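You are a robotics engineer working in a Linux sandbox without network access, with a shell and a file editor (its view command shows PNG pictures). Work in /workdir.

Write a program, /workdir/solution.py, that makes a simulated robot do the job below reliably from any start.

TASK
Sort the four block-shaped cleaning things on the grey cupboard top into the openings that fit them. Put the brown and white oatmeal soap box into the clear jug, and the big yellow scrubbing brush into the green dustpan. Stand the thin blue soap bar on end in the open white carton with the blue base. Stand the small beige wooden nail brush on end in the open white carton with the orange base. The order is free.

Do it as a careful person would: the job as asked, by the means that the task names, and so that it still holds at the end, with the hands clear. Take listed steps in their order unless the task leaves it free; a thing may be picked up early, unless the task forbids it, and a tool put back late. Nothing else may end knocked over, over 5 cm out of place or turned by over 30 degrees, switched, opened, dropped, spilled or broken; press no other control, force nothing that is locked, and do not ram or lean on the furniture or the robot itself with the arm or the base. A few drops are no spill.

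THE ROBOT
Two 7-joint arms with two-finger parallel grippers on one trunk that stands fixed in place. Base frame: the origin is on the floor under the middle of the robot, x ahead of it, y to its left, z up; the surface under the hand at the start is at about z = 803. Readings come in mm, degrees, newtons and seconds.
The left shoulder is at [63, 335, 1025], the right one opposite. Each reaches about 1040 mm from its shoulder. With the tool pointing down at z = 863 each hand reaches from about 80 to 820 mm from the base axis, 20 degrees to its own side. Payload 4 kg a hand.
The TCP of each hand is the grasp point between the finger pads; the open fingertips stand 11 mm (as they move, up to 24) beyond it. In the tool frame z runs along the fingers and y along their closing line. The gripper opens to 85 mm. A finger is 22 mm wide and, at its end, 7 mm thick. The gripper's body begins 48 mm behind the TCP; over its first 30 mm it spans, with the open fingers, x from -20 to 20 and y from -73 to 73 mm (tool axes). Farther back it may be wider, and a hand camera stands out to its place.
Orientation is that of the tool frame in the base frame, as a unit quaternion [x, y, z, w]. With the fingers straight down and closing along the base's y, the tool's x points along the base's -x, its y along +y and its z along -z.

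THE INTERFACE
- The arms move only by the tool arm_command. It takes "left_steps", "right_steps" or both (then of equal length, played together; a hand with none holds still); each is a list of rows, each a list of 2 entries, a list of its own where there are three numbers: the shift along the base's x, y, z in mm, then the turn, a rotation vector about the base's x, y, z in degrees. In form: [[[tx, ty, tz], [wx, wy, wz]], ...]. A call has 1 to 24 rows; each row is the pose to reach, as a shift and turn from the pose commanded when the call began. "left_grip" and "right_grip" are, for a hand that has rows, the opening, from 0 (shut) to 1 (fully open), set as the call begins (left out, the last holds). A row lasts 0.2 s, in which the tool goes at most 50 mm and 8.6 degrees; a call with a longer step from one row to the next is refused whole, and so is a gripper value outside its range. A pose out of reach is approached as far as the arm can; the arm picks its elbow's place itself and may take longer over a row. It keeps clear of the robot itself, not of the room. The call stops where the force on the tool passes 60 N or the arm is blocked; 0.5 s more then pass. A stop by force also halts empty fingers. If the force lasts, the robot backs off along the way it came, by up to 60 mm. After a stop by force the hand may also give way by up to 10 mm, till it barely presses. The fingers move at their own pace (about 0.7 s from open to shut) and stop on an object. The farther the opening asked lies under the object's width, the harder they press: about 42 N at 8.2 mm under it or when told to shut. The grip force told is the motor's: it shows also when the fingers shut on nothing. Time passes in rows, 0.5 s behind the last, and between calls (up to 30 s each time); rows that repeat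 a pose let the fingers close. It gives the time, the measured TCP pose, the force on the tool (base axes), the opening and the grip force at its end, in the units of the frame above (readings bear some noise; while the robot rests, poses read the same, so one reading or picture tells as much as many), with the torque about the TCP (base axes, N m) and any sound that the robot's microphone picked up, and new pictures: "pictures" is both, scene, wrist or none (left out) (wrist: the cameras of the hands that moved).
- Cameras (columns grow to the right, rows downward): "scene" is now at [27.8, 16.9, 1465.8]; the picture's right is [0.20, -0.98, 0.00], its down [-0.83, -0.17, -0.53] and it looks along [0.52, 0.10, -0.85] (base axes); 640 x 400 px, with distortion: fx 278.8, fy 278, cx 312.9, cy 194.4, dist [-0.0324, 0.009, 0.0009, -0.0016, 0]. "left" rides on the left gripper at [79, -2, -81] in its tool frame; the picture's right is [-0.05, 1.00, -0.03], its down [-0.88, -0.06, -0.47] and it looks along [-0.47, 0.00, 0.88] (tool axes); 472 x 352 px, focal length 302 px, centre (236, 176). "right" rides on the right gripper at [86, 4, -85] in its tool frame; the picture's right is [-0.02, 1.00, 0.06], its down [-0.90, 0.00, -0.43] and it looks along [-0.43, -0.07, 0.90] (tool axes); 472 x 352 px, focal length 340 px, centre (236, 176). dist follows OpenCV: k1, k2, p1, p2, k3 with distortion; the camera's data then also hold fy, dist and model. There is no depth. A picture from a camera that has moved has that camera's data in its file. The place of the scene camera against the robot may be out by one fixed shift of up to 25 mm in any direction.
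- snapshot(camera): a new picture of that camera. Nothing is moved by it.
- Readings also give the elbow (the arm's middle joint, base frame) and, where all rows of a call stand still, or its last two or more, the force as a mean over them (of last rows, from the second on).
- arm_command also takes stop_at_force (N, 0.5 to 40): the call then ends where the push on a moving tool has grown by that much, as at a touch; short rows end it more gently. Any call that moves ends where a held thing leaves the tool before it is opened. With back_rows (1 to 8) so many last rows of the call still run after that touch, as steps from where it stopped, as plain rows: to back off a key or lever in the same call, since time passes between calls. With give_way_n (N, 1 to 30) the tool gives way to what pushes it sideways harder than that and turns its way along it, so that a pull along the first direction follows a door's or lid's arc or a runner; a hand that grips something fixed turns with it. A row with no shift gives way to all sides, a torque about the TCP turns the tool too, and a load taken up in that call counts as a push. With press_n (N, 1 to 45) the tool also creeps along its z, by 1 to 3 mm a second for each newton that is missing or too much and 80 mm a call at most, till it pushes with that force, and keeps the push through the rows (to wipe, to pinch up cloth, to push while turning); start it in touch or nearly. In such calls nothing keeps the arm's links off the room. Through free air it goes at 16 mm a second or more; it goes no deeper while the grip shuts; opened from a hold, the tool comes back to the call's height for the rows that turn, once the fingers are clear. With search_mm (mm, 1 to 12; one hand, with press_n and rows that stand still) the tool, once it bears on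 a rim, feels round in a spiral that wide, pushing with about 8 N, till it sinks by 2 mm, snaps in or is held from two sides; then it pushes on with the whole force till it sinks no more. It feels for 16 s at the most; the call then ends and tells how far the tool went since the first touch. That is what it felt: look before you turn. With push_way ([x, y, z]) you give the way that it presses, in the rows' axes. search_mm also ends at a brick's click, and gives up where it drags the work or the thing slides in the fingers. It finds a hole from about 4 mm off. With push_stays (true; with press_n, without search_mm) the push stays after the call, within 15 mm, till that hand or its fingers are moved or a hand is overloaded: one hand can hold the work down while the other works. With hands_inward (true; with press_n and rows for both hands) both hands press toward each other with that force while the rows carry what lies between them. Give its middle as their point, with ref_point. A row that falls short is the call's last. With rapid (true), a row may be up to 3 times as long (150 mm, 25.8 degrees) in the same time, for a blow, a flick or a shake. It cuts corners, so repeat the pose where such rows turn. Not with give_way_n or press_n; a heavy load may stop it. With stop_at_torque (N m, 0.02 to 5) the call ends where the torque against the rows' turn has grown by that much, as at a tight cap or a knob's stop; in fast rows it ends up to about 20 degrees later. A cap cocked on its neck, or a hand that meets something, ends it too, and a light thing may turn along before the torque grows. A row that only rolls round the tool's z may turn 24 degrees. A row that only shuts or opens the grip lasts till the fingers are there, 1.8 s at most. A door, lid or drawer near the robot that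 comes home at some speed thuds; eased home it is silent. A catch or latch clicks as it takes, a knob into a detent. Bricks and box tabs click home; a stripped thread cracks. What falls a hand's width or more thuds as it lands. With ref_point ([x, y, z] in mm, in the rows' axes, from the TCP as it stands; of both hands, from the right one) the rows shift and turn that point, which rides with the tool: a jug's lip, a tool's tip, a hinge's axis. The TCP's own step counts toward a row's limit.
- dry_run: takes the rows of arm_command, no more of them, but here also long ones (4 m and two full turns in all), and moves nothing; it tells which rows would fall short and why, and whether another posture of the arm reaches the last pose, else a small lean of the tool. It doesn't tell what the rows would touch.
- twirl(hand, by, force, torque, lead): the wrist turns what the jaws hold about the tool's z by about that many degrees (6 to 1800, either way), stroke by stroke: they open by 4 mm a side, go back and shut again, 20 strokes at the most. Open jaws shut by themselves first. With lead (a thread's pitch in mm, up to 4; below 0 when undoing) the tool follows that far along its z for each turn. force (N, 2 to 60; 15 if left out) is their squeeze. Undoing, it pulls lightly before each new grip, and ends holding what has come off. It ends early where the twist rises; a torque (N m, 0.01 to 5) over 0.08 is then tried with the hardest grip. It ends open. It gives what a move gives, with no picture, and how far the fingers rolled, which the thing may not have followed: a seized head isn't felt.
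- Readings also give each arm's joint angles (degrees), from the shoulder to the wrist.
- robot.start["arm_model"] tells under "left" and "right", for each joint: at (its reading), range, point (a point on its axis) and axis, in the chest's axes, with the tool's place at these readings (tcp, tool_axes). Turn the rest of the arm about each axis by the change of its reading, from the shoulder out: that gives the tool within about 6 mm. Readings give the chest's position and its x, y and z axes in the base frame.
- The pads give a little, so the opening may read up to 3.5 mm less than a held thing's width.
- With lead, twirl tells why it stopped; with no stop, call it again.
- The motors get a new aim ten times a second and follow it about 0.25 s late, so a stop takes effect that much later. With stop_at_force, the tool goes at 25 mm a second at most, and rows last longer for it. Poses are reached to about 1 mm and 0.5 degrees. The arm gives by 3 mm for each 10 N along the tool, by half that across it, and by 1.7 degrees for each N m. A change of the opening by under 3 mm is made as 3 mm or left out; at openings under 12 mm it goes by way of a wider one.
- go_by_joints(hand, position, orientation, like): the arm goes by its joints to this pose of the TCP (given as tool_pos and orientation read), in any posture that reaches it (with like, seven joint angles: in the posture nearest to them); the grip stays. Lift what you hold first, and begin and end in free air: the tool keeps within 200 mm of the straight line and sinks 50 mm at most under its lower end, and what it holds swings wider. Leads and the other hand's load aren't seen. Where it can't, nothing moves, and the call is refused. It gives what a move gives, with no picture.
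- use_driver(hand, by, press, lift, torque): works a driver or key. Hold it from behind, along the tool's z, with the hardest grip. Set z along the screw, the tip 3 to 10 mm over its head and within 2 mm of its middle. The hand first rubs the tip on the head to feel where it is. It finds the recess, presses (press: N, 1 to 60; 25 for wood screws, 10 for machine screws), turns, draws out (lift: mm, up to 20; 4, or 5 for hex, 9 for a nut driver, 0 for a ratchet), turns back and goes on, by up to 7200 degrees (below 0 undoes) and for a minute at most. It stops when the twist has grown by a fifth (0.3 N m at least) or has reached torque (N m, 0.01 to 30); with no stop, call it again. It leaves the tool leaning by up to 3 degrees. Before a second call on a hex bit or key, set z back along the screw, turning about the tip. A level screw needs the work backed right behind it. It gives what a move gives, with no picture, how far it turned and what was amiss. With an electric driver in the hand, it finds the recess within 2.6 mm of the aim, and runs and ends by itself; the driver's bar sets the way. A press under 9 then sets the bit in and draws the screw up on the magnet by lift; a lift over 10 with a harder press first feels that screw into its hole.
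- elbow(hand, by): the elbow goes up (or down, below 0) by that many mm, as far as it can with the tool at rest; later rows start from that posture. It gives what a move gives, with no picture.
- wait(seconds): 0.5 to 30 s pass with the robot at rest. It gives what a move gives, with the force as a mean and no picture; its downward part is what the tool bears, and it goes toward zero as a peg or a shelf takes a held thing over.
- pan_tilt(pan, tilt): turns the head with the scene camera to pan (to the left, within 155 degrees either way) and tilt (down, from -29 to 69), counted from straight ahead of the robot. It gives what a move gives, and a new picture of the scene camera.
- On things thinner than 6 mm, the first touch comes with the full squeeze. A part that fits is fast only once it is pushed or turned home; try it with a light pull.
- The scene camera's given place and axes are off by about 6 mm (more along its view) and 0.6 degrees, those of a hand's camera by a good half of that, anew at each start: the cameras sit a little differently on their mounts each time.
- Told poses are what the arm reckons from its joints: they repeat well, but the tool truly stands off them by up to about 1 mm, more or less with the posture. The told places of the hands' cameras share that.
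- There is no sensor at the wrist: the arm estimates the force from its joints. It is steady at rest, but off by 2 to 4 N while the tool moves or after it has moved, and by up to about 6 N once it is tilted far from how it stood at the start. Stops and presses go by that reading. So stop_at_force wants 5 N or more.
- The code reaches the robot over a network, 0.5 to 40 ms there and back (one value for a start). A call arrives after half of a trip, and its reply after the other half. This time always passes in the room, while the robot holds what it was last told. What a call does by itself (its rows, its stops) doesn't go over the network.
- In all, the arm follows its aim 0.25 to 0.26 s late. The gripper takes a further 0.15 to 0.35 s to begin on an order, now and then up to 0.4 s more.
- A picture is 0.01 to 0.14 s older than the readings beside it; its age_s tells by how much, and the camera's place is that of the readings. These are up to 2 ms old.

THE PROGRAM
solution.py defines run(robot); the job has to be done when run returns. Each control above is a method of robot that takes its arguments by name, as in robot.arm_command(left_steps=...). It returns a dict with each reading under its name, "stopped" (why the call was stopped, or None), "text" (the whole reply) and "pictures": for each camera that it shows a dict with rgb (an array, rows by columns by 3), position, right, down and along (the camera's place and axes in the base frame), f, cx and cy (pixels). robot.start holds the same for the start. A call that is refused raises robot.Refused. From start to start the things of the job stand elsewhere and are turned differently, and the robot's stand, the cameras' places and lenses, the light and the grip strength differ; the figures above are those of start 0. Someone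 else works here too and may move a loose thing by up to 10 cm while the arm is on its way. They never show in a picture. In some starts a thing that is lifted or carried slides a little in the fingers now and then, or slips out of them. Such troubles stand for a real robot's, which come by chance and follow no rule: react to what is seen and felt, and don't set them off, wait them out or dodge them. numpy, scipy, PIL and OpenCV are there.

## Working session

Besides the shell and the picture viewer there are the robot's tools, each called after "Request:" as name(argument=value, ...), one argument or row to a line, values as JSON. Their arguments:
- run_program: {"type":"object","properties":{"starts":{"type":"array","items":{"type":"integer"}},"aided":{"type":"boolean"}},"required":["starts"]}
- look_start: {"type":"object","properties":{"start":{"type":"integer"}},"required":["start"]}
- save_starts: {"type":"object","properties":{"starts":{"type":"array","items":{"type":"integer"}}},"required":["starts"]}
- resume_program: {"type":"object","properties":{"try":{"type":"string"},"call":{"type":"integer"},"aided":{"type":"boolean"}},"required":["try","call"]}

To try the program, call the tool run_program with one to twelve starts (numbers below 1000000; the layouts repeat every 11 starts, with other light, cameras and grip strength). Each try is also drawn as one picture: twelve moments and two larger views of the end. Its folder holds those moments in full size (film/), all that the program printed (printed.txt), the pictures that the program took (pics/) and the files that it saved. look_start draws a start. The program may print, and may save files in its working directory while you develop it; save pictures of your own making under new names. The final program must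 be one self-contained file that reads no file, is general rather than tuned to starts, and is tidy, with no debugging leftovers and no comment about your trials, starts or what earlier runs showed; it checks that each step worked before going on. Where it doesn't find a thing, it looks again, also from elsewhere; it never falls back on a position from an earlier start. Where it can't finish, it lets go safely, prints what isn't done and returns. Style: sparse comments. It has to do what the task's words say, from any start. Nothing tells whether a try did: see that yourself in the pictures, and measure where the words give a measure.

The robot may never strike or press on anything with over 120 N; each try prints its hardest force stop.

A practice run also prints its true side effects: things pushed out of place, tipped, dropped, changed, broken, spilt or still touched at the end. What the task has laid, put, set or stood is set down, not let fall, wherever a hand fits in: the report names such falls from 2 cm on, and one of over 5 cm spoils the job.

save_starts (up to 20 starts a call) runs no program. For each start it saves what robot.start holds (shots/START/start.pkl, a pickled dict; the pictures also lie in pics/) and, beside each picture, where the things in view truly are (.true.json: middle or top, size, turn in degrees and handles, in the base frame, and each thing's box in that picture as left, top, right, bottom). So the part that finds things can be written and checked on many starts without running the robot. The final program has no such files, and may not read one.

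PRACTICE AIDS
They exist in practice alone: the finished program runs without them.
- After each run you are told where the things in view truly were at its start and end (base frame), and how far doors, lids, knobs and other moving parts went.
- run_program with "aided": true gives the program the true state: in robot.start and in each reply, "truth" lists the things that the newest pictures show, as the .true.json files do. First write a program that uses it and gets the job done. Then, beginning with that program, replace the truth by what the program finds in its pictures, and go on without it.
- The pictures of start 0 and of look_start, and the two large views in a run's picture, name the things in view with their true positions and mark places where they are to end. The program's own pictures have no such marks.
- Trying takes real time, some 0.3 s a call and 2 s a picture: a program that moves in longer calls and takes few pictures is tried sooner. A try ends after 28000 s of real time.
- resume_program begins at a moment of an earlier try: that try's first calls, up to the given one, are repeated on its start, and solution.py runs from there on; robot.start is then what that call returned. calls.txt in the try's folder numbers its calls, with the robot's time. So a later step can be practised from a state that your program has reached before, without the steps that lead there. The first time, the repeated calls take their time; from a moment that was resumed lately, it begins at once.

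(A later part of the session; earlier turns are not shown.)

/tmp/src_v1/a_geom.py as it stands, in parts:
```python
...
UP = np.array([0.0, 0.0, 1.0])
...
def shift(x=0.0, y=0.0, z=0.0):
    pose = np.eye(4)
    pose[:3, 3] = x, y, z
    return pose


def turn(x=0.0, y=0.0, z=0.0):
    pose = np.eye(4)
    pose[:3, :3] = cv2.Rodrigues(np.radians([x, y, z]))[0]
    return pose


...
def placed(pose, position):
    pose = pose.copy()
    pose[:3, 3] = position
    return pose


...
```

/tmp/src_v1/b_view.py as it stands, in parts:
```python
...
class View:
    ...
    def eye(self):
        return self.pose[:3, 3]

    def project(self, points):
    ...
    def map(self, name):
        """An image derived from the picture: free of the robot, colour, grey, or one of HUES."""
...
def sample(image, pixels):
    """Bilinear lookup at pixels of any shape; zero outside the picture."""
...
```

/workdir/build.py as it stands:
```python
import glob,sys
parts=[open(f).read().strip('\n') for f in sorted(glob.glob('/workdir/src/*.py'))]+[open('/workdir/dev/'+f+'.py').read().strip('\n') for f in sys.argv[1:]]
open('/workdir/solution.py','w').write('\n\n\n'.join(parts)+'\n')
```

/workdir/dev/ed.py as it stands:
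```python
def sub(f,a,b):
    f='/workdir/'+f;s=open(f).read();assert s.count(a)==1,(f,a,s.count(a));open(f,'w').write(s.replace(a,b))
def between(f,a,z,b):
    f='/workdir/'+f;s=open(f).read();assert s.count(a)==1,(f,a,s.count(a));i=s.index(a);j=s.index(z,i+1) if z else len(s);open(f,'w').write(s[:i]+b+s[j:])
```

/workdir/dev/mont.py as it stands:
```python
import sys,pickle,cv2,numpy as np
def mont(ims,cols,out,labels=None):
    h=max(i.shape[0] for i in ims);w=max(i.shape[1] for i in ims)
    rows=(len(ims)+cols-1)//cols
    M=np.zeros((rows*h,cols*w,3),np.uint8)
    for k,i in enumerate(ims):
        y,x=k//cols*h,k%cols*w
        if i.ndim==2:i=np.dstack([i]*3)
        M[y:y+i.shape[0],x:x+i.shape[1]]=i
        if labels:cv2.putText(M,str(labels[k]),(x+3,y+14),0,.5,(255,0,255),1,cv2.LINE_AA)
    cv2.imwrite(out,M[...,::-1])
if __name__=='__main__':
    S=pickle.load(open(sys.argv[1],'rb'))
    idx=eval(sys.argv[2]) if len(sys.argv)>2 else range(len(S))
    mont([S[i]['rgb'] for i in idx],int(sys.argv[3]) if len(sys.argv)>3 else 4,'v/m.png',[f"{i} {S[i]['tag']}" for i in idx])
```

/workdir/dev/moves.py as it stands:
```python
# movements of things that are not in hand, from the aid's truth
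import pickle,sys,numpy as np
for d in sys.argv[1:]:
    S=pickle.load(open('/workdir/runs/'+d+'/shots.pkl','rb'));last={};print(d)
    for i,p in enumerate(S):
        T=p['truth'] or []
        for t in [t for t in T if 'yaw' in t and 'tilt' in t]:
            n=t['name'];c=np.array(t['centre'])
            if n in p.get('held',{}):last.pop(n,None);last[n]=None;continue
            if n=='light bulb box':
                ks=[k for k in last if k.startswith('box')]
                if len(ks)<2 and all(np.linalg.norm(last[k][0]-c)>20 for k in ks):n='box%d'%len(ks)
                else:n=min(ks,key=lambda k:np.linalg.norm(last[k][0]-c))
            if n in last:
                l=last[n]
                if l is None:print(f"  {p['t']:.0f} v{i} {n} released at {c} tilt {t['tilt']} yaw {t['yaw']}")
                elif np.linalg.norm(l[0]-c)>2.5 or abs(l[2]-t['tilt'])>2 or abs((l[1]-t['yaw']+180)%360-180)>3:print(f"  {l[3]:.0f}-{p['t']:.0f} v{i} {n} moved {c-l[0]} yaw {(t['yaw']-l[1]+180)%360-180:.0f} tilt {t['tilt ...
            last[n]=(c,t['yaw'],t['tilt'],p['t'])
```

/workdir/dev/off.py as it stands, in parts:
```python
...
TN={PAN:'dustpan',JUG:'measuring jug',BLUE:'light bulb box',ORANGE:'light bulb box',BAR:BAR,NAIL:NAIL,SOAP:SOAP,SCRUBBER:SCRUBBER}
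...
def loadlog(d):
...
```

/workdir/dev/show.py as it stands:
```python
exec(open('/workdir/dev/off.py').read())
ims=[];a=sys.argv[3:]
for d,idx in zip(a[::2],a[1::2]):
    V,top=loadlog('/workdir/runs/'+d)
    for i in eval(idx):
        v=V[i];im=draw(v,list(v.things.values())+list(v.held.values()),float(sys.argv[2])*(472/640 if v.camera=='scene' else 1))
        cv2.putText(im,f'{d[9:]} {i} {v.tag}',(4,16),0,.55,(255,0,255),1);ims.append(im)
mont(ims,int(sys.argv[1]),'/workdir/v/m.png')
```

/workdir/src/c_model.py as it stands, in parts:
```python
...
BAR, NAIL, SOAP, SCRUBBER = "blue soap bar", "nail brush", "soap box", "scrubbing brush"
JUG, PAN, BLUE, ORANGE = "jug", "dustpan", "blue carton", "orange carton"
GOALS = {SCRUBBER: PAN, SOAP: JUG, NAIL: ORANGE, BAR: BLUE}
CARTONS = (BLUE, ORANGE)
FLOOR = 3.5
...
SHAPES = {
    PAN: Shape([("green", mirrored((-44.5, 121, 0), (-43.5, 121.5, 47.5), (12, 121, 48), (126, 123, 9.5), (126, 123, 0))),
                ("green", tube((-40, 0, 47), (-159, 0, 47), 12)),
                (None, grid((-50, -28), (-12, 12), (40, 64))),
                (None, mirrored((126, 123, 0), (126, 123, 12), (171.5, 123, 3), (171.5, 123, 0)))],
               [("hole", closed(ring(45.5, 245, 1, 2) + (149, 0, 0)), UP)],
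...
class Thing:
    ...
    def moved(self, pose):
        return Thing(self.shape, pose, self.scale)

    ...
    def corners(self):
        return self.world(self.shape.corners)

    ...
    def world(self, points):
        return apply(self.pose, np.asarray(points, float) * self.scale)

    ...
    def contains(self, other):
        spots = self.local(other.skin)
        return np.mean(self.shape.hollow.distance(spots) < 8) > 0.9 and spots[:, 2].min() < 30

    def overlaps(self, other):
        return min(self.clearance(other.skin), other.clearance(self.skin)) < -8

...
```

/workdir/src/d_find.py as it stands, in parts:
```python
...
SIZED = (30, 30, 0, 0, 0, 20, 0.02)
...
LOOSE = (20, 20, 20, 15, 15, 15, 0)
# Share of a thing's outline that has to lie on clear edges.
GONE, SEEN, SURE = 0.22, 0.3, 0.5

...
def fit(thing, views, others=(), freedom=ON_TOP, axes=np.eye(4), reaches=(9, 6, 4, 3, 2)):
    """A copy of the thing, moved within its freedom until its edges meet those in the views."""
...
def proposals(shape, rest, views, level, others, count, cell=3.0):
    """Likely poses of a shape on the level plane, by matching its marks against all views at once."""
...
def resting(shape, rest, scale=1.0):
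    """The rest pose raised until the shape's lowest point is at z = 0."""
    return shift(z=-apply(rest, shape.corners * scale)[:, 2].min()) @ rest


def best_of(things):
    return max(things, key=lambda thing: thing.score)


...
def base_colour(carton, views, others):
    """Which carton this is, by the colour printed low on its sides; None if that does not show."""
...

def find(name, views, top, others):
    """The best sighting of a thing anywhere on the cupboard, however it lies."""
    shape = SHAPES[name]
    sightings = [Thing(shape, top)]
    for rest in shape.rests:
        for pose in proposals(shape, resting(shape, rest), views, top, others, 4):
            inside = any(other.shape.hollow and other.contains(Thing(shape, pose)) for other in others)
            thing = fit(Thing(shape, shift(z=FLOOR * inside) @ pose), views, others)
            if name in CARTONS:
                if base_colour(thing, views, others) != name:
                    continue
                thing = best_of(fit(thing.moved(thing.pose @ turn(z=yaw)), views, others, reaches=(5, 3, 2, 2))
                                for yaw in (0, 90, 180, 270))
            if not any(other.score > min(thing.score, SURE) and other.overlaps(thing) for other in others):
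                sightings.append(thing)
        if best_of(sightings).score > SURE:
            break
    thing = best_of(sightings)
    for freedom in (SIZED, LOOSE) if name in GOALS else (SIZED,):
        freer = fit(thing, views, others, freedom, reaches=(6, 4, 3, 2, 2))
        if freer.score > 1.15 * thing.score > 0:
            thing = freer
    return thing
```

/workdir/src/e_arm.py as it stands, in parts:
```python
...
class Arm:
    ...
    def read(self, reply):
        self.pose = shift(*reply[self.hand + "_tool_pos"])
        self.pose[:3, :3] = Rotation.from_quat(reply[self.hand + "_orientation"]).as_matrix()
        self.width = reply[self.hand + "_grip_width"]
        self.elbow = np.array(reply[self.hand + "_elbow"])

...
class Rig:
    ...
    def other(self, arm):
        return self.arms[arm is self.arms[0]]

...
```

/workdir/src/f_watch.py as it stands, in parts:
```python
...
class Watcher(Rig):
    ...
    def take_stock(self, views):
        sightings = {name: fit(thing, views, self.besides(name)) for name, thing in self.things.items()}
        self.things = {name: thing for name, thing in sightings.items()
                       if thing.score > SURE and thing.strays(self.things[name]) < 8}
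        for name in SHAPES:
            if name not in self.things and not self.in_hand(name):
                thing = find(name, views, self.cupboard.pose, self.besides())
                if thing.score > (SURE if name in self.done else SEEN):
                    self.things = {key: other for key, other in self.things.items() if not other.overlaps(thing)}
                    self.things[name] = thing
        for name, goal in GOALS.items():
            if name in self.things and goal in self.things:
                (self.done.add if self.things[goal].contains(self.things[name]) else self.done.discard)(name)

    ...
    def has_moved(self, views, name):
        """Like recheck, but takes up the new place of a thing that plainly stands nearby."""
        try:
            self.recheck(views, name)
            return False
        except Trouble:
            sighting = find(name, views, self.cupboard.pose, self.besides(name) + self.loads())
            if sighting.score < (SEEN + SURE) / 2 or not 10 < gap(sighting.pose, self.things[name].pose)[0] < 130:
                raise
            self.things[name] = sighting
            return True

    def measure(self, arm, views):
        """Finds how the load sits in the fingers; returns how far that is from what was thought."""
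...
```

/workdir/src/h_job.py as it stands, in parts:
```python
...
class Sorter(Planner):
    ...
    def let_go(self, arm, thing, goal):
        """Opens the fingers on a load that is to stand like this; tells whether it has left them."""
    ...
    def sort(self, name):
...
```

```bash
cd /workdir && cat > sm <<'EOF'
#!/bin/bash
# summary of runs: sm 015
for d in $(ls -d /workdir/runs/$1_* | sort -V); do echo "== $(basename $d) $(grep -E "FINAL" $d/log.txt | sed -E 's/.*check_stowed [a-z]* (....).*FINAL/\1/; s/  */ /g; s/tilt //' | tr '\n' ';')"; grep -E "TROUBLE|let_go.*False|has_moved.*True|set_down|Error|measure.* moved ([6-9]|[0-9][0-9])\." $d/log.txt | sed -E 's/  */ /g' | cut -c1-150; done
EOF
chmod +x sm; ./sm 015
```

```text
== 015_start0 scru [41.4 -0. 44.7] 0;soap [-0.5 -4.2 48.7] 90;nail [-0.7 8. 49.7] 86;blue [-0.3 -0.1 30.7] 90;
== 015_start1 scru [41. -0.9 44.5] 0;soap [ 0.2 6.4 48.5] 90;nail [ 2.8 -4.1 49.5] 85;blue [-4.6 6.5 30.5] 90;
 251.6 measure left v42-44 moved 6.0 score 0.63 at [-1.1 0. 13.4] err[-2.1 0.8 -1.3] tilt 52/52
 328.2 TROUBLE in pick blue soap bar the blue soap bar does not show where it was
 427.8 measure left v73-75 moved 7.8 score 0.56 at [-10.2 0. 27. ] err[-1.9 0.5 -0.2] tilt 32/32
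== 015_start2 scru [41.5 1. 44.9] 0;soap [-8.1 6. 50.5] 90;nail [-0.5 6.8 49.9] 85;blue [ 0.9 0.4 31.9] 90;
== 015_start3 scru [41.1 -0.3 46.7] 0;nail ;blue ;soap [ 1.8 -6.3 50.7] 90;
 100.4 measure left v16-17 moved 8.4 score 0.71 at [-5.4 0. 43.2] err[-0. -0.1 1.7] tilt 1/1
 170.6 TROUBLE in inspect left the left hand has lost what it held
 170.6 TROUBLE in hand_over right the left hand has lost what it held
 245.4 TROUBLE in pick soap box the soap box does not show where it was
 319.9 TROUBLE in pick soap box the soap box does not show where it was
 393.0 TROUBLE in pick soap box the soap box does not show where it was
 453.4 set_down soap box
 453.4 set_down soap box
== 015_start4 scru [41.3 -0. 45.7] 0;soap [ 0.3 -2.3 49.7] 90;nail [ 0.6 -6.9 49.7] 83;blue [ 0.6 -1.2 31.7] 90;
 94.9 TROUBLE in pick scrubbing brush the left hand has lost what it held
 311.4 TROUBLE in pick nail brush the left hand has lost what it held
== 015_start5 scru [41.4 1. 45.8] 0;soap [-0.8 -7.5 50.8] 90;nail [-1.1 -7. 50.8] 90;blue [-1.4 2.8 32.8] 90;
 99.6 measure left v16-17 moved 19.5 score 0.37 at [-4.9 0. 53. ] err[ 1.8 -0.6 -0.5] tilt 1/2
 345.5 TROUBLE in hand_over right the right hand has lost what it held
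```

```bash
cd /workdir && export OMP_NUM_THREADS=1; W=330 ./lg 015_start3 160 400 | grep -v "^ \?[0-9.]* survey" | sed -E 's/take_stock.*\| (soap[^|]*).*/take_stock \1/' ; W=330 ./lg 015_start3 660 720 | sed -E 's/take_stock.*\| (soap[^|]*).*/take_stock \1/'; python dev/moves.py 015_start3
```

```text
 169.6 inspect left
 170.6 TROUBLE in inspect left the left hand has lost what it held
 170.6 TROUBLE in hand_over right the left hand has lost what it held
 230.6 take_stock soap b 0.35 [ 284. -101. 836.] tilt90
 230.6 pick soap box
 230.6 plan_pick soap box right lean/roll [0. 0.] at [ 0. 22.9 0. ] w 52 cost 0.0
 244.4 recheck soap box v40 err[-166.8 19.8 -2.7] tilt 158/90 soap b 0.28 n197 d5.1
 245.4 TROUBLE in pick soap box the soap box does not show where it was
 306.8 take_stock soap b 0.33 [ 284. -102. 836.] tilt90
 306.8 pick soap box
 306.8 plan_pick soap box right lean/roll [0. 0.] at [ 0. 22.9 0. ] w 52 cost 0.0
 318.9 recheck soap box v53 err[-166.8 18.7 -2.7] tilt 158/90 soap b 0.29 n196 d4.7
 319.9 TROUBLE in pick soap box the soap box does not show where it was
 380.4 take_stock soap b 0.35 [ 284. -101. 836.] tilt90
 380.4 pick soap box
 380.4 plan_pick soap box right lean/roll [0. 0.] at [ 0. 22.9 0. ] w 52 cost 0.0
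 392.1 recheck soap box v66 err[-166.9 20. -2.7] tilt 158/90 soap b 0.28 n196 d5.0
 393.0 TROUBLE in pick soap box the soap box does not show where it was
 691.7 take_stock soap b 0.63 [ 452. -120. 822.] tilt180
 691.7 pick soap box
 691.7 plan_pick soap box right lean/roll [0. 0.] at [ 0. 0. -4.1] w 80 cost 0.0
 710.7 recheck soap box v122 soap b 0.61 n188 d0.7 | blue c 0.71 n172 d0.8 | orange 0.63 n85 d0.7 | jug 0.43 n250 d0.8
 716.7 recheck soap box v124 soap b 0.50 n195 d0.6 | blue c 0.48 n31 d0.7 | orange 0.63 n57 d0.8 | jug 0.40 n176 d0.3
015_start3
  123 v20 scrubbing brush released at [476. 342. 852.] tilt 0 yaw -86.0
  184 v29 soap box released at [ 451. -121.  839.] tilt 158 yaw -101.0
  475-734 v126 box0 moved [0. 2. 0.] yaw 5 tilt 0
  475-734 v126 nail brush moved [176. 151.  33.] yaw 165 tilt 90
  786 v136 soap box released at [592.  83. 856.] tilt 90 yaw -103.0
```

```bash
cd /workdir && export OMP_NUM_THREADS=1; python dev/show.py 3 1 015_start3 "[31,34,36,37,38,40]"
```

```text
(no output)
```

View /workdir/v/m.png

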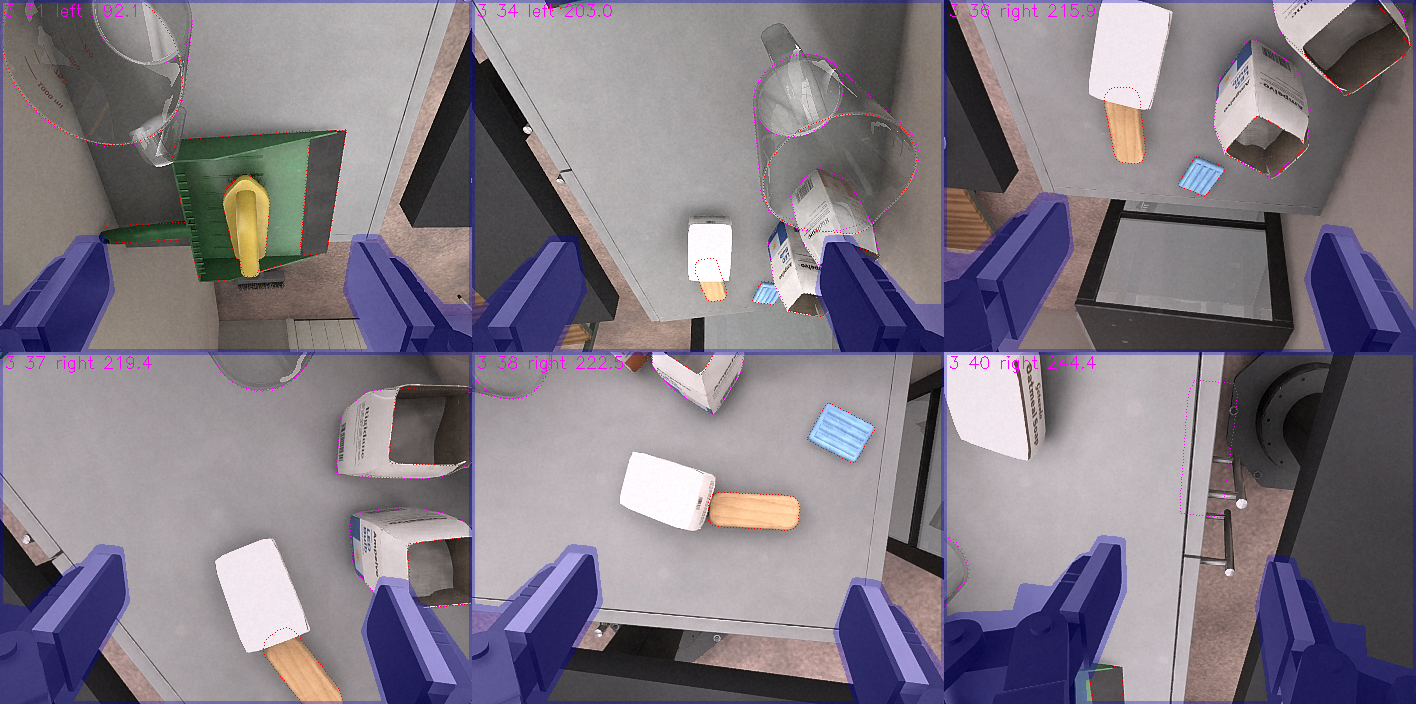

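```bash
cd /workdir && cat > t16.py <<'EOF'
exec(open('/workdir/dev/off.py').read())
import re
def stocks(d):
    return [(int(m[1]),int(m[2])) for l in open(f'/workdir/runs/{d}/log.txt') if (m:=re.search(r'take_stock v(\d+)-(\d+)',l))]
def flat(name,views,top,others):
    shape=SHAPES[name];S=[]
    for rest in shape.rests:
        for pose in proposals(shape,resting(shape,rest),views,top,others,4):
            S.append(fit(Thing(shape,pose),views,others))
    return S
for d,k,names in eval(sys.argv[1]):
    V,top=loadlog('/workdir/runs/'+d);a,b=stocks(d)[k];W=V[a:b+1]
    for name in names:
        oth=[t for n,t in W[-1].things.items() if n!=name];t0=time.time()
        S=flat(name,W,top,oth);t1=time.time()
        R=[]
        for i,th in enumerate(S):
            for x,y in ((20,0),(-20,0),(0,20),(0,-20)):
                r=fit(th.moved(placed(turn(x,y)@th.pose,th.position+14*UP)),W,oth,LOOSE,reaches=(14,9,9,6,4,3,2));r.i=i;R.append(r)
        R.sort(key=lambda t:-t.score);bf=best_of(S)
        print(d,name,f'flat {bf.score:.2f} {np.round(bf.position)} {t1-t0:.0f}s {time.time()-t1:.0f}s',' | '.join(f'{r.score:.2f} i{r.i} ({S[r.i].score:.2f}) {np.round(r.position)} t{np.degrees(np.arccos(r.pose[2,2])):.0f} n{r.support}'+(' OV' if any(o.overlaps(r) for o in oth) else '') for r in R[:3]),flush=True)
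EOF
export OMP_NUM_THREADS=1 OPENBLAS_NUM_THREADS=1
(python t16.py "[('015_start3',k,[SOAP]) for k in (1,2)]+[(f'015_start{i}',-1,[BAR,NAIL,SOAP]) for i in range(0,4)]" > /tmp/f1 2>&1 & python t16.py "[(f'014_start{i}',-1,[BAR,NAIL,SOAP]) for i in range(6,11)]" >/tmp/f2 2>&1; wait); cat /tmp/f1 /tmp/f2 | sed -E 's/  */ /g'
```

```text
015_start3 soap box flat 0.41 [444. 248. 822.] 3s 4s 0.69 i12 (0.32) [ 452. -121. 838.] t159 n788 | 0.69 i12 (0.32) [ 452. -121. 838.] t159 n788 | 0.69 i12 (0.32) [ 452. -121. 838.] t159 n789
015_start3 soap box flat 0.43 [444. 248. 822.] 3s 4s 0.70 i12 (0.32) [ 452. -121. 838.] t159 n791 | 0.69 i12 (0.32) [ 452. -121. 838.] t159 n791 | 0.69 i12 (0.32) [ 452. -121. 838.] t159 n791
015_start0 blue soap bar flat 0.02 [ 383. -358. 826.] 2s 3s 0.03 i6 (0.02) [ 382. -368. 827.] t118 n149 | 0.03 i10 (0.02) [ 382. -368. 827.] t62 n149 | 0.03 i6 (0.02) [ 377. -376. 840.] t76 n158
015_start0 nail brush flat 0.20 [245. 217. 821.] 3s 3s 0.32 i0 (0.14) [246. 272. 795.] t31 n192 | 0.32 i12 (0.18) [239. 272. 807.] t150 n194 | 0.32 i0 (0.14) [246. 272. 795.] t30 n194
015_start0 soap box flat 0.40 [568. 104. 850.] 3s 4s 0.51 i20 (0.40) [566. 103. 854.] t90 n605 | 0.44 i16 (0.35) [566. 103. 854.] t90 n693 | 0.43 i16 (0.35) [568. 103. 855.] t90 n673
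015_start1 blue soap bar flat 0.03 [365. 410. 797.] 2s 3s 0.06 i6 (0.01) [ 292. -230. 844.] t91 n61 | 0.06 i10 (0.01) [ 292. -230. 844.] t89 n61 | 0.05 i10 (0.01) [ 294. -234. 834.] t90 n59
015_start1 nail brush flat 0.17 [259. -86. 809.] 3s 3s 0.28 i13 (0.17) [ 247. -108. 788.] t151 n307 | 0.28 i13 (0.17) [ 249. -107. 790.] t151 n308 | 0.27 i4 (0.09) [235. 280. 796.] t63 n205
015_start1 soap box flat 0.47 [528. 48. 838.] 3s 4s 0.56 i20 (0.47) [527. 46. 842.] t90 n697 | 0.52 i20 (0.47) [528. 44. 842.] t90 n692 | 0.50 i16 (0.42) [527. 46. 842.] t90 n807
015_start2 blue soap bar flat 0.01 [ 279. -224. 833.] 2s 3s 0.02 i23 (0.00) [ 286. -388. 855.] t64 n36 | 0.02 i19 (0.00) [ 286. -388. 855.] t116 n36 | 0.01 i18 (0.01) [ 278. -225. 843.] t89 n147
015_start2 nail brush flat 0.15 [256. 289. 821.] 3s 3s 0.31 i3 (0.07) [252. 185. 791.] t38 n255 | 0.31 i3 (0.07) [253. 191. 792.] t39 n252 | 0.30 i3 (0.07) [252. 185. 791.] t37 n256
015_start2 soap box flat 0.49 [591. -25. 849.] 3s 4s 0.54 i16 (0.49) [590. -26. 853.] t90 n788 | 0.54 i16 (0.49) [590. -26. 853.] t90 n789 | 0.53 i20 (0.46) [590. -26. 852.] t90 n542
015_start3 blue soap bar flat 0.01 [284. 75. 827.] 2s 2s 0.03 i6 (0.01) [275. 75. 851.] t122 n188 | 0.03 i10 (0.01) [278. 74. 852.] t66 n195 | 0.02 i10 (0.01) [284. 79. 850.] t95 n247
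015_start3 nail brush flat 0.17 [257. 288. 822.] 3s 3s 0.31 i3 (0.06) [267. -71. 793.] t54 n329 | 0.31 i3 (0.06) [266. -71. 792.] t53 n327 | 0.30 i1 (0.06) [ 272. -126. 798.] t53 n357
015_start3 soap box flat 0.46 [594. 85. 851.] 3s 4s 0.54 i16 (0.46) [593. 84. 856.] t90 n563 | 0.54 i16 (0.46) [593. 84. 856.] t90 n563 | 0.51 i16 (0.46) [594. 85. 856.] t90 n553
014_start6 blue soap bar flat 0.01 [372. 410. 803.] 2s 3s 0.02 i16 (0.00) [419. 431. 846.] t62 n138 | 0.02 i20 (0.00) [419. 431. 846.] t118 n138 | 0.02 i7 (0.00) [438. 438. 840.] t116 n155
014_start6 nail brush flat 0.15 [279. 285. 815.] 3s 3s 0.24 i0 (0.15) [270. 285. 802.] t21 n205 | 0.24 i0 (0.15) [271. 286. 798.] t9 n208 | 0.24 i0 (0.15) [269. 285. 797.] t4 n204
014_start6 soap box flat 0.42 [593. 4. 844.] 3s 4s 0.53 i20 (0.42) [592. 4. 848.] t90 n638 | 0.46 i20 (0.42) [593. -2. 849.] t90 n621 | 0.44 i20 (0.42) [594. 3. 848.] t87 n621
014_start7 blue soap bar flat 0.02 [269. 212. 825.] 2s 3s 0.04 i4 (0.00) [369. 374. 845.] t117 n148 | 0.04 i8 (0.00) [369. 374. 845.] t63 n148 | 0.04 i11 (0.02) [ 223. -213. 842.] t98 n161
014_start7 nail brush flat 0.17 [242. 348. 820.] 3s 3s 0.27 i0 (0.08) [236. 226. 792.] t46 n229 | 0.27 i13 (0.07) [226. 226. 801.] t135 n227 | 0.26 i13 (0.07) [226. 227. 802.] t136 n228
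014_start7 soap box flat 0.32 [372. 163. 820.] 3s 4s 0.43 i12 (0.21) [284. 196. 808.] t149 n507 OV | 0.42 i20 (0.31) [556. 8. 854.] t90 n603 | 0.41 i20 (0.31) [556. 7. 854.] t90 n598
014_start8 blue soap bar flat 0.04 [364. 300. 801.] 2s 3s 0.06 i12 (0.04) [362. 300. 802.] t155 n254 | 0.06 i0 (0.04) [362. 300. 802.] t25 n254 | 0.06 i0 (0.04) [363. 299. 792.] t18 n268
014_start8 nail brush flat 0.17 [268. -25. 814.] 3s 3s 0.31 i4 (0.05) [241. 259. 788.] t126 n247 | 0.31 i8 (0.05) [241. 259. 788.] t126 n247 | 0.30 i8 (0.05) [244. 261. 792.] t124 n243
014_start8 soap box flat 0.48 [559. 131. 842.] 3s 4s 0.59 i20 (0.48) [557. 131. 846.] t90 n657 | 0.48 i16 (0.39) [557. 131. 846.] t90 n874 | 0.47 i20 (0.48) [567. 134. 846.] t77 n603
014_start9 blue soap bar flat 0.03 [398. 244. 826.] 2s 3s 0.04 i8 (0.03) [399. 240. 822.] t110 n219 | 0.04 i4 (0.03) [399. 240. 822.] t70 n219 | 0.04 i4 (0.03) [396. 252. 823.] t111 n156
014_start9 nail brush flat 0.25 [287. 76. 822.] 3s 3s 0.30 i13 (0.12) [612. 326. 818.] t154 n238 OV | 0.30 i13 (0.12) [611. 328. 818.] t155 n231 OV | 0.30 i13 (0.12) [612. 327. 817.] t155 n237 OV
014_start9 soap box flat 0.49 [476. 205. 822.] 3s 4s 0.51 i14 (0.49) [475. 205. 823.] t177 n428 | 0.51 i14 (0.49) [475. 205. 823.] t177 n426 | 0.50 i14 (0.49) [475. 205. 823.] t177 n426
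014_start10 blue soap bar flat 0.01 [485. 150. 822.] 2s 3s 0.02 i9 (0.00) [488. 418. 834.] t112 n147 | 0.02 i6 (0.00) [488. 418. 834.] t68 n147 | 0.01 i13 (0.00) [439. 422. 823.] t163 n171
014_start10 nail brush flat 0.21 [306. -53. 810.] 3s 3s 0.27 i13 (0.02) [484. 500. 810.] t173 n164 | 0.27 i13 (0.02) [484. 496. 812.] t156 n161 | 0.21 i15 (0.21) [307. -45. 810.] t169 n321
014_start10 soap box flat 0.44 [657. 47. 839.] 3s 3s 0.47 i16 (0.44) [656. 47. 842.] t90 n630 | 0.47 i20 (0.44) [655. 47. 842.] t89 n629 | 0.47 i20 (0.44) [655. 47. 842.] t90 n628
```

```bash
cd /workdir && cat > /tmp/e5.py <<'EOF'
exec(open('/workdir/dev/ed.py').read())
between('src/d_find.py','def find(name, views, top, others):',None,'''def is_pale(thing, views):
    """Whether the thing's middle mostly shows none of the bright colours."""
    spots = [(view, view.project(thing.position)) for view in views]
    tints = [max(sample(view.map(hue), pixel) for hue in ("green", "yellow", "blue"))
             for view, pixel in spots if sample(view.map("free"), pixel)]
    return np.median(tints or [1]) < 0.2


def find(name, views, top, others):
    """The best sighting of a thing anywhere on the cupboard, however it lies."""
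    shape = SHAPES[name]
    best, level = Thing(shape, top), []

    def is_better(thing, by=1.0):
        return (thing.score > by * best.score and thing.corners[:, 2].min() > top[2, 3] - 6
                and (name != SOAP or is_pale(thing, views))
                and not any(other.score > min(thing.score, SURE) and other.overlaps(thing) for other in others))

    for rest in shape.rests:
        for pose in proposals(shape, resting(shape, rest), views, top, others, 4):
            inside = any(other.shape.hollow and other.contains(Thing(shape, pose)) for other in others)
            thing = fit(Thing(shape, shift(z=FLOOR * inside) @ pose), views, others)
            if name in CARTONS:
                if base_colour(thing, views, others) != name:
                    continue
                thing = best_of(fit(thing.moved(thing.pose @ turn(z=yaw)), views, others, reaches=(5, 3, 2, 2))
                                for yaw in (0, 90, 180, 270))
            level.append(thing)
            best = thing if is_better(thing) else best
        if best.score > CLEAR:
            break
    trials = [(best, SIZED)] + [(best, LOOSE)] * (name in GOALS)
    if name in GOALS and best.score < CLEAR:
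        # It may be propped up on something.
        trials += [(thing.moved(placed(turn(*tilt) @ thing.pose, thing.position + 14 * UP)), LOOSE)
                   for thing in level for tilt in ((20, 0), (-20, 0), (0, 20), (0, -20))]
    freer = [fit(thing, views, others, freedom, reaches=(6, 4, 3, 2, 2) if thing is best else (14, 9, 9, 6, 4, 3, 2))
             for thing, freedom in trials]
    return best_of([best] + [thing for thing in freer if is_better(thing, 1.15)])
''')
sub('src/d_find.py','GONE, SEEN, SURE = 0.22, 0.3, 0.5','GONE, SEEN, FOUND, SURE, CLEAR = 0.22, 0.3, 0.38, 0.5, 0.55')
sub('src/f_watch.py','(SURE if name in self.done else SEEN)','(SURE if name in self.done else FOUND if name in GOALS else SEEN)')
sub('src/f_watch.py','(SEEN + SURE) / 2','FOUND')
EOF
python /tmp/e5.py
cat > t17.py <<'EOF'
# replays every take_stock of logged runs from scratch
exec(open('/workdir/dev/off.py').read())
import re
for d in sys.argv[1:]:
    V,top=loadlog(d)
    for l in open(d+'/log.txt'):
        m=re.search(r'take_stock v(\d+)-(\d+)',l)
        if not m:continue
        W=V[int(m[1]):int(m[2])+1];F={};o=[];t0=time.time()
        for n in SHAPES:
            if n in W[-1].held:continue
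            th=find(n,W,top,list(F.values()))
            c=th.world({JUG:(14,0,72.5),BLUE:(0,0,59),ORANGE:(0,0,59),PAN:(0,0,32)}.get(n,(0,0,0)))
            e=min([np.linalg.norm(c-t['centre']) for v in W for t in v.truth or [] if t['name']==TN[n]],default=-1)
            if th.score>(FOUND if n in GOALS else SEEN):F[n]=th
            o.append(f'{n[:6]} {th.score*100:.0f}'+(f' E{e:.0f}' if (e>4 or e<0) and n in F else ''))
        print(d[5:],m[1],' '.join(o),f'{time.time()-t0:.0f}s',flush=True)
EOF
export OMP_NUM_THREADS=1 OPENBLAS_NUM_THREADS=1
(python t17.py runs/015_start{0,1,3,4} > /tmp/f1 2>&1 & python t17.py runs/014_* runs/015_start5 >/tmp/f2 2>&1; wait); cat /tmp/f1 /tmp/f2
```

```text
015_start0 1 dustpa 53 scrubb 66 blue c 57 orange 61 blue s 76 nail b 70 soap b 60 jug 48 7s
015_start0 70 dustpa 61 scrubb 70 blue c 59 orange 63 blue s 3 nail b 31 soap b 52 jug 47 22s
015_start1 1 dustpa 63 scrubb 77 blue c 64 orange 59 blue s 74 nail b 75 soap b 54 jug 62 13s
015_start1 58 dustpa 62 scrubb 68 blue c 66 orange 61 blue s 73 nail b 22 soap b 56 jug 58 18s
015_start1 85 dustpa 62 scrubb 68 blue c 65 orange 62 blue s 6 nail b 21 soap b 56 jug 57 24s
015_start3 1 dustpa 61 scrubb 68 blue c 60 orange 62 blue s 71 nail b 82 soap b 63 jug 59 7s
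015_start3 29 dustpa 68 scrubb 67 blue c 63 orange 63 blue s 72 nail b 64 soap b 70 jug 59 13s
015_start3 42 dustpa 68 scrubb 68 blue c 63 orange 62 blue s 71 nail b 64 soap b 70 jug 60 13s
015_start3 55 dustpa 69 scrubb 69 blue c 62 orange 62 blue s 71 nail b 65 soap b 70 jug 58 13s
015_start3 68 dustpa 68 scrubb 68 blue c 63 orange 63 blue s 71 nail b 63 soap b 70 jug 59 13s
015_start3 111 dustpa 68 E-1 scrubb 69 E-1 blue c 61 E-1 orange 63 E-1 blue s 6 nail b 24 soap b 63 E-1 jug 60 E-1 18s
015_start3 138 dustpa 68 scrubb 68 blue c 62 orange 64 blue s 3 nail b 22 soap b 55 jug 54 23s
015_start4 1 dustpa 58 scrubb 64 blue c 67 orange 63 blue s 66 nail b 80 soap b 59 jug 61 7s
015_start4 16 dustpa 57 scrubb 66 blue c 67 orange 64 blue s 68 nail b 79 soap b 60 jug 60 7s
015_start4 57 dustpa 66 scrubb 72 blue c 67 orange 64 blue s 68 nail b 80 soap b 61 jug 56 14s
015_start4 100 dustpa 66 scrubb 71 blue c 66 orange 64 blue s 4 nail b 30 soap b 60 jug 56 24s
014_start10 1 dustpa 61 scrubb 61 blue c 62 orange 62 blue s 64 nail b 76 soap b 64 jug 54 7s
014_start10 26 dustpa 63 scrubb 68 blue c 60 orange 60 blue s 64 nail b 77 soap b 61 jug 54 7s
014_start10 85 dustpa 63 scrubb 68 blue c 61 orange 61 blue s 1 nail b 28 soap b 44 E5 jug 51 22s
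014_start6 1 dustpa 54 scrubb 65 blue c 62 orange 59 blue s 65 nail b 61 soap b 56 jug 58 7s
014_start6 75 dustpa 58 scrubb 64 blue c 62 orange 57 blue s 2 nail b 15 soap b 53 jug 54 23s
014_start7 1 dustpa 58 scrubb 75 blue c 6 orange 61 blue s 75 nail b 71 soap b 55 jug 52 7s
014_start7 1 dustpa 59 scrubb 74 blue c 59 orange 58 blue s 73 nail b 72 soap b 54 jug 50 22s
014_start7 69 dustpa 58 scrubb 66 blue c 59 orange 60 blue s 71 nail b 16 soap b 41 jug 45 19s
014_start7 96 dustpa 59 scrubb 65 blue c 57 orange 61 blue s 4 nail b 23 soap b 42 jug 44 23s
014_start8 1 dustpa 61 scrubb 67 blue c 65 orange 64 blue s 76 nail b 75 soap b 62 jug 64 7s
014_start8 70 dustpa 69 scrubb 70 blue c 66 orange 64 blue s 4 nail b 22 soap b 60 jug 56 E5 22s
014_start9 1 dustpa 62 scrubb 69 blue c 56 orange 62 blue s 77 nail b 79 soap b 63 jug 63 7s
014_start9 16 dustpa 62 scrubb 63 blue c 56 orange 61 blue s 76 nail b 79 soap b 62 jug 62 7s
014_start9 85 dustpa 60 scrubb 71 blue c 57 orange 63 blue s 4 nail b 25 soap b 50 jug 57 24s
015_start5 1 dustpa 63 scrubb 68 blue c 65 orange 57 blue s 72 nail b 81 soap b 59 jug 61 7s
015_start5 58 dustpa 66 E-1 scrubb 72 E-1 blue c 64 E-1 orange 56 E-1 blue s 76 E-1 nail b 21 soap b 45 E-1 jug 55 E-1 19s
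015_start5 91 dustpa 65 scrubb 71 blue c 65 orange 55 blue s 3 nail b 21 soap b 43 jug 55 23s
```

```bash
cd /workdir && export OMP_NUM_THREADS=1; cat > t18.py <<'EOF'
exec(open('/workdir/dev/off.py').read())
V,top=loadlog('runs/014_start7');W=V[1:12];T=V[23].things
oth=[T[PAN],T[SCRUBBER]]
print(T[BLUE].position)
for p in proposals(SHAPES[BLUE],np.eye(4),W,top,oth,8):
    t=fit(Thing(SHAPES[BLUE],p),W,oth);print(p[:3,3],t.position,round(t.score,2),base_colour(t,W,oth))
EOF
python t18.py; python dev/show.py 3 .8 014_start7 "[1,7,8,9,10,11]"
```

```text
[ 427.5 -320.4  803.4]
[ 560.7 -196.1  803.4] [ 563.9 -197.2  803.4] 0.55 orange carton
[ 425.8 -322.2  803.4] [ 427.5 -321.   803.4] 0.47 None
[260.6 251.4 803.4] [256.1 249.  803.4] 0.15 None
[241.5 147.5 803.4] [236.6 151.1 803.4] 0.21 None
[266.7 296.1 803.4] [258.  298.2 803.4] 0.19 None
[267.5 395.3 803.4] [263.  388.8 803.4] 0.15 None
[237.9  51.5 803.4] [233.7  51.2 803.4] 0.09 None
[252.9 182.8 803.4] [246.1 176.5 803.4] 0.12 None
```

View /workdir/v/m.png

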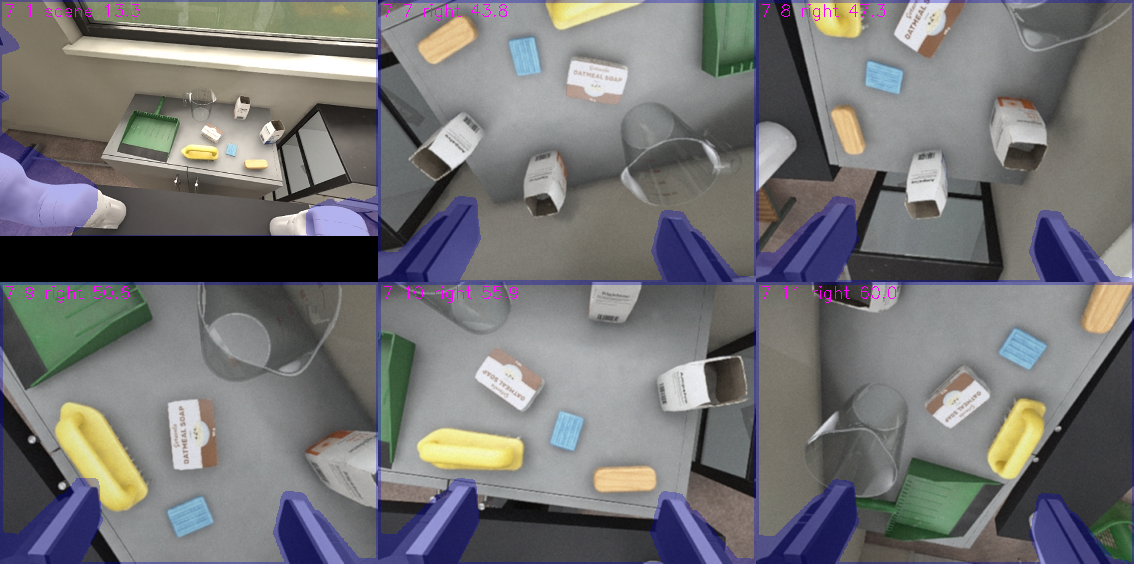

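```bash
cd /workdir && python - <<'EOF'
exec(open('/workdir/dev/ed.py').read())
sub('src/d_find.py','''                if base_colour(thing, views, others) != name:
''','''                if base_colour(thing, views, others) not in colours:
''')
sub('src/d_find.py','''    best, level = Thing(shape, top), []
''','''    best, level = Thing(shape, top), []
    colours = [name] + [None for other in others for twin in CARTONS if other.shape is SHAPES[twin]]
''')
EOF
python build.py log; python -m pyflakes solution.py 2>/dev/null | head; awk 'length>120' src/*.py | wc -l
```

```text
13
```

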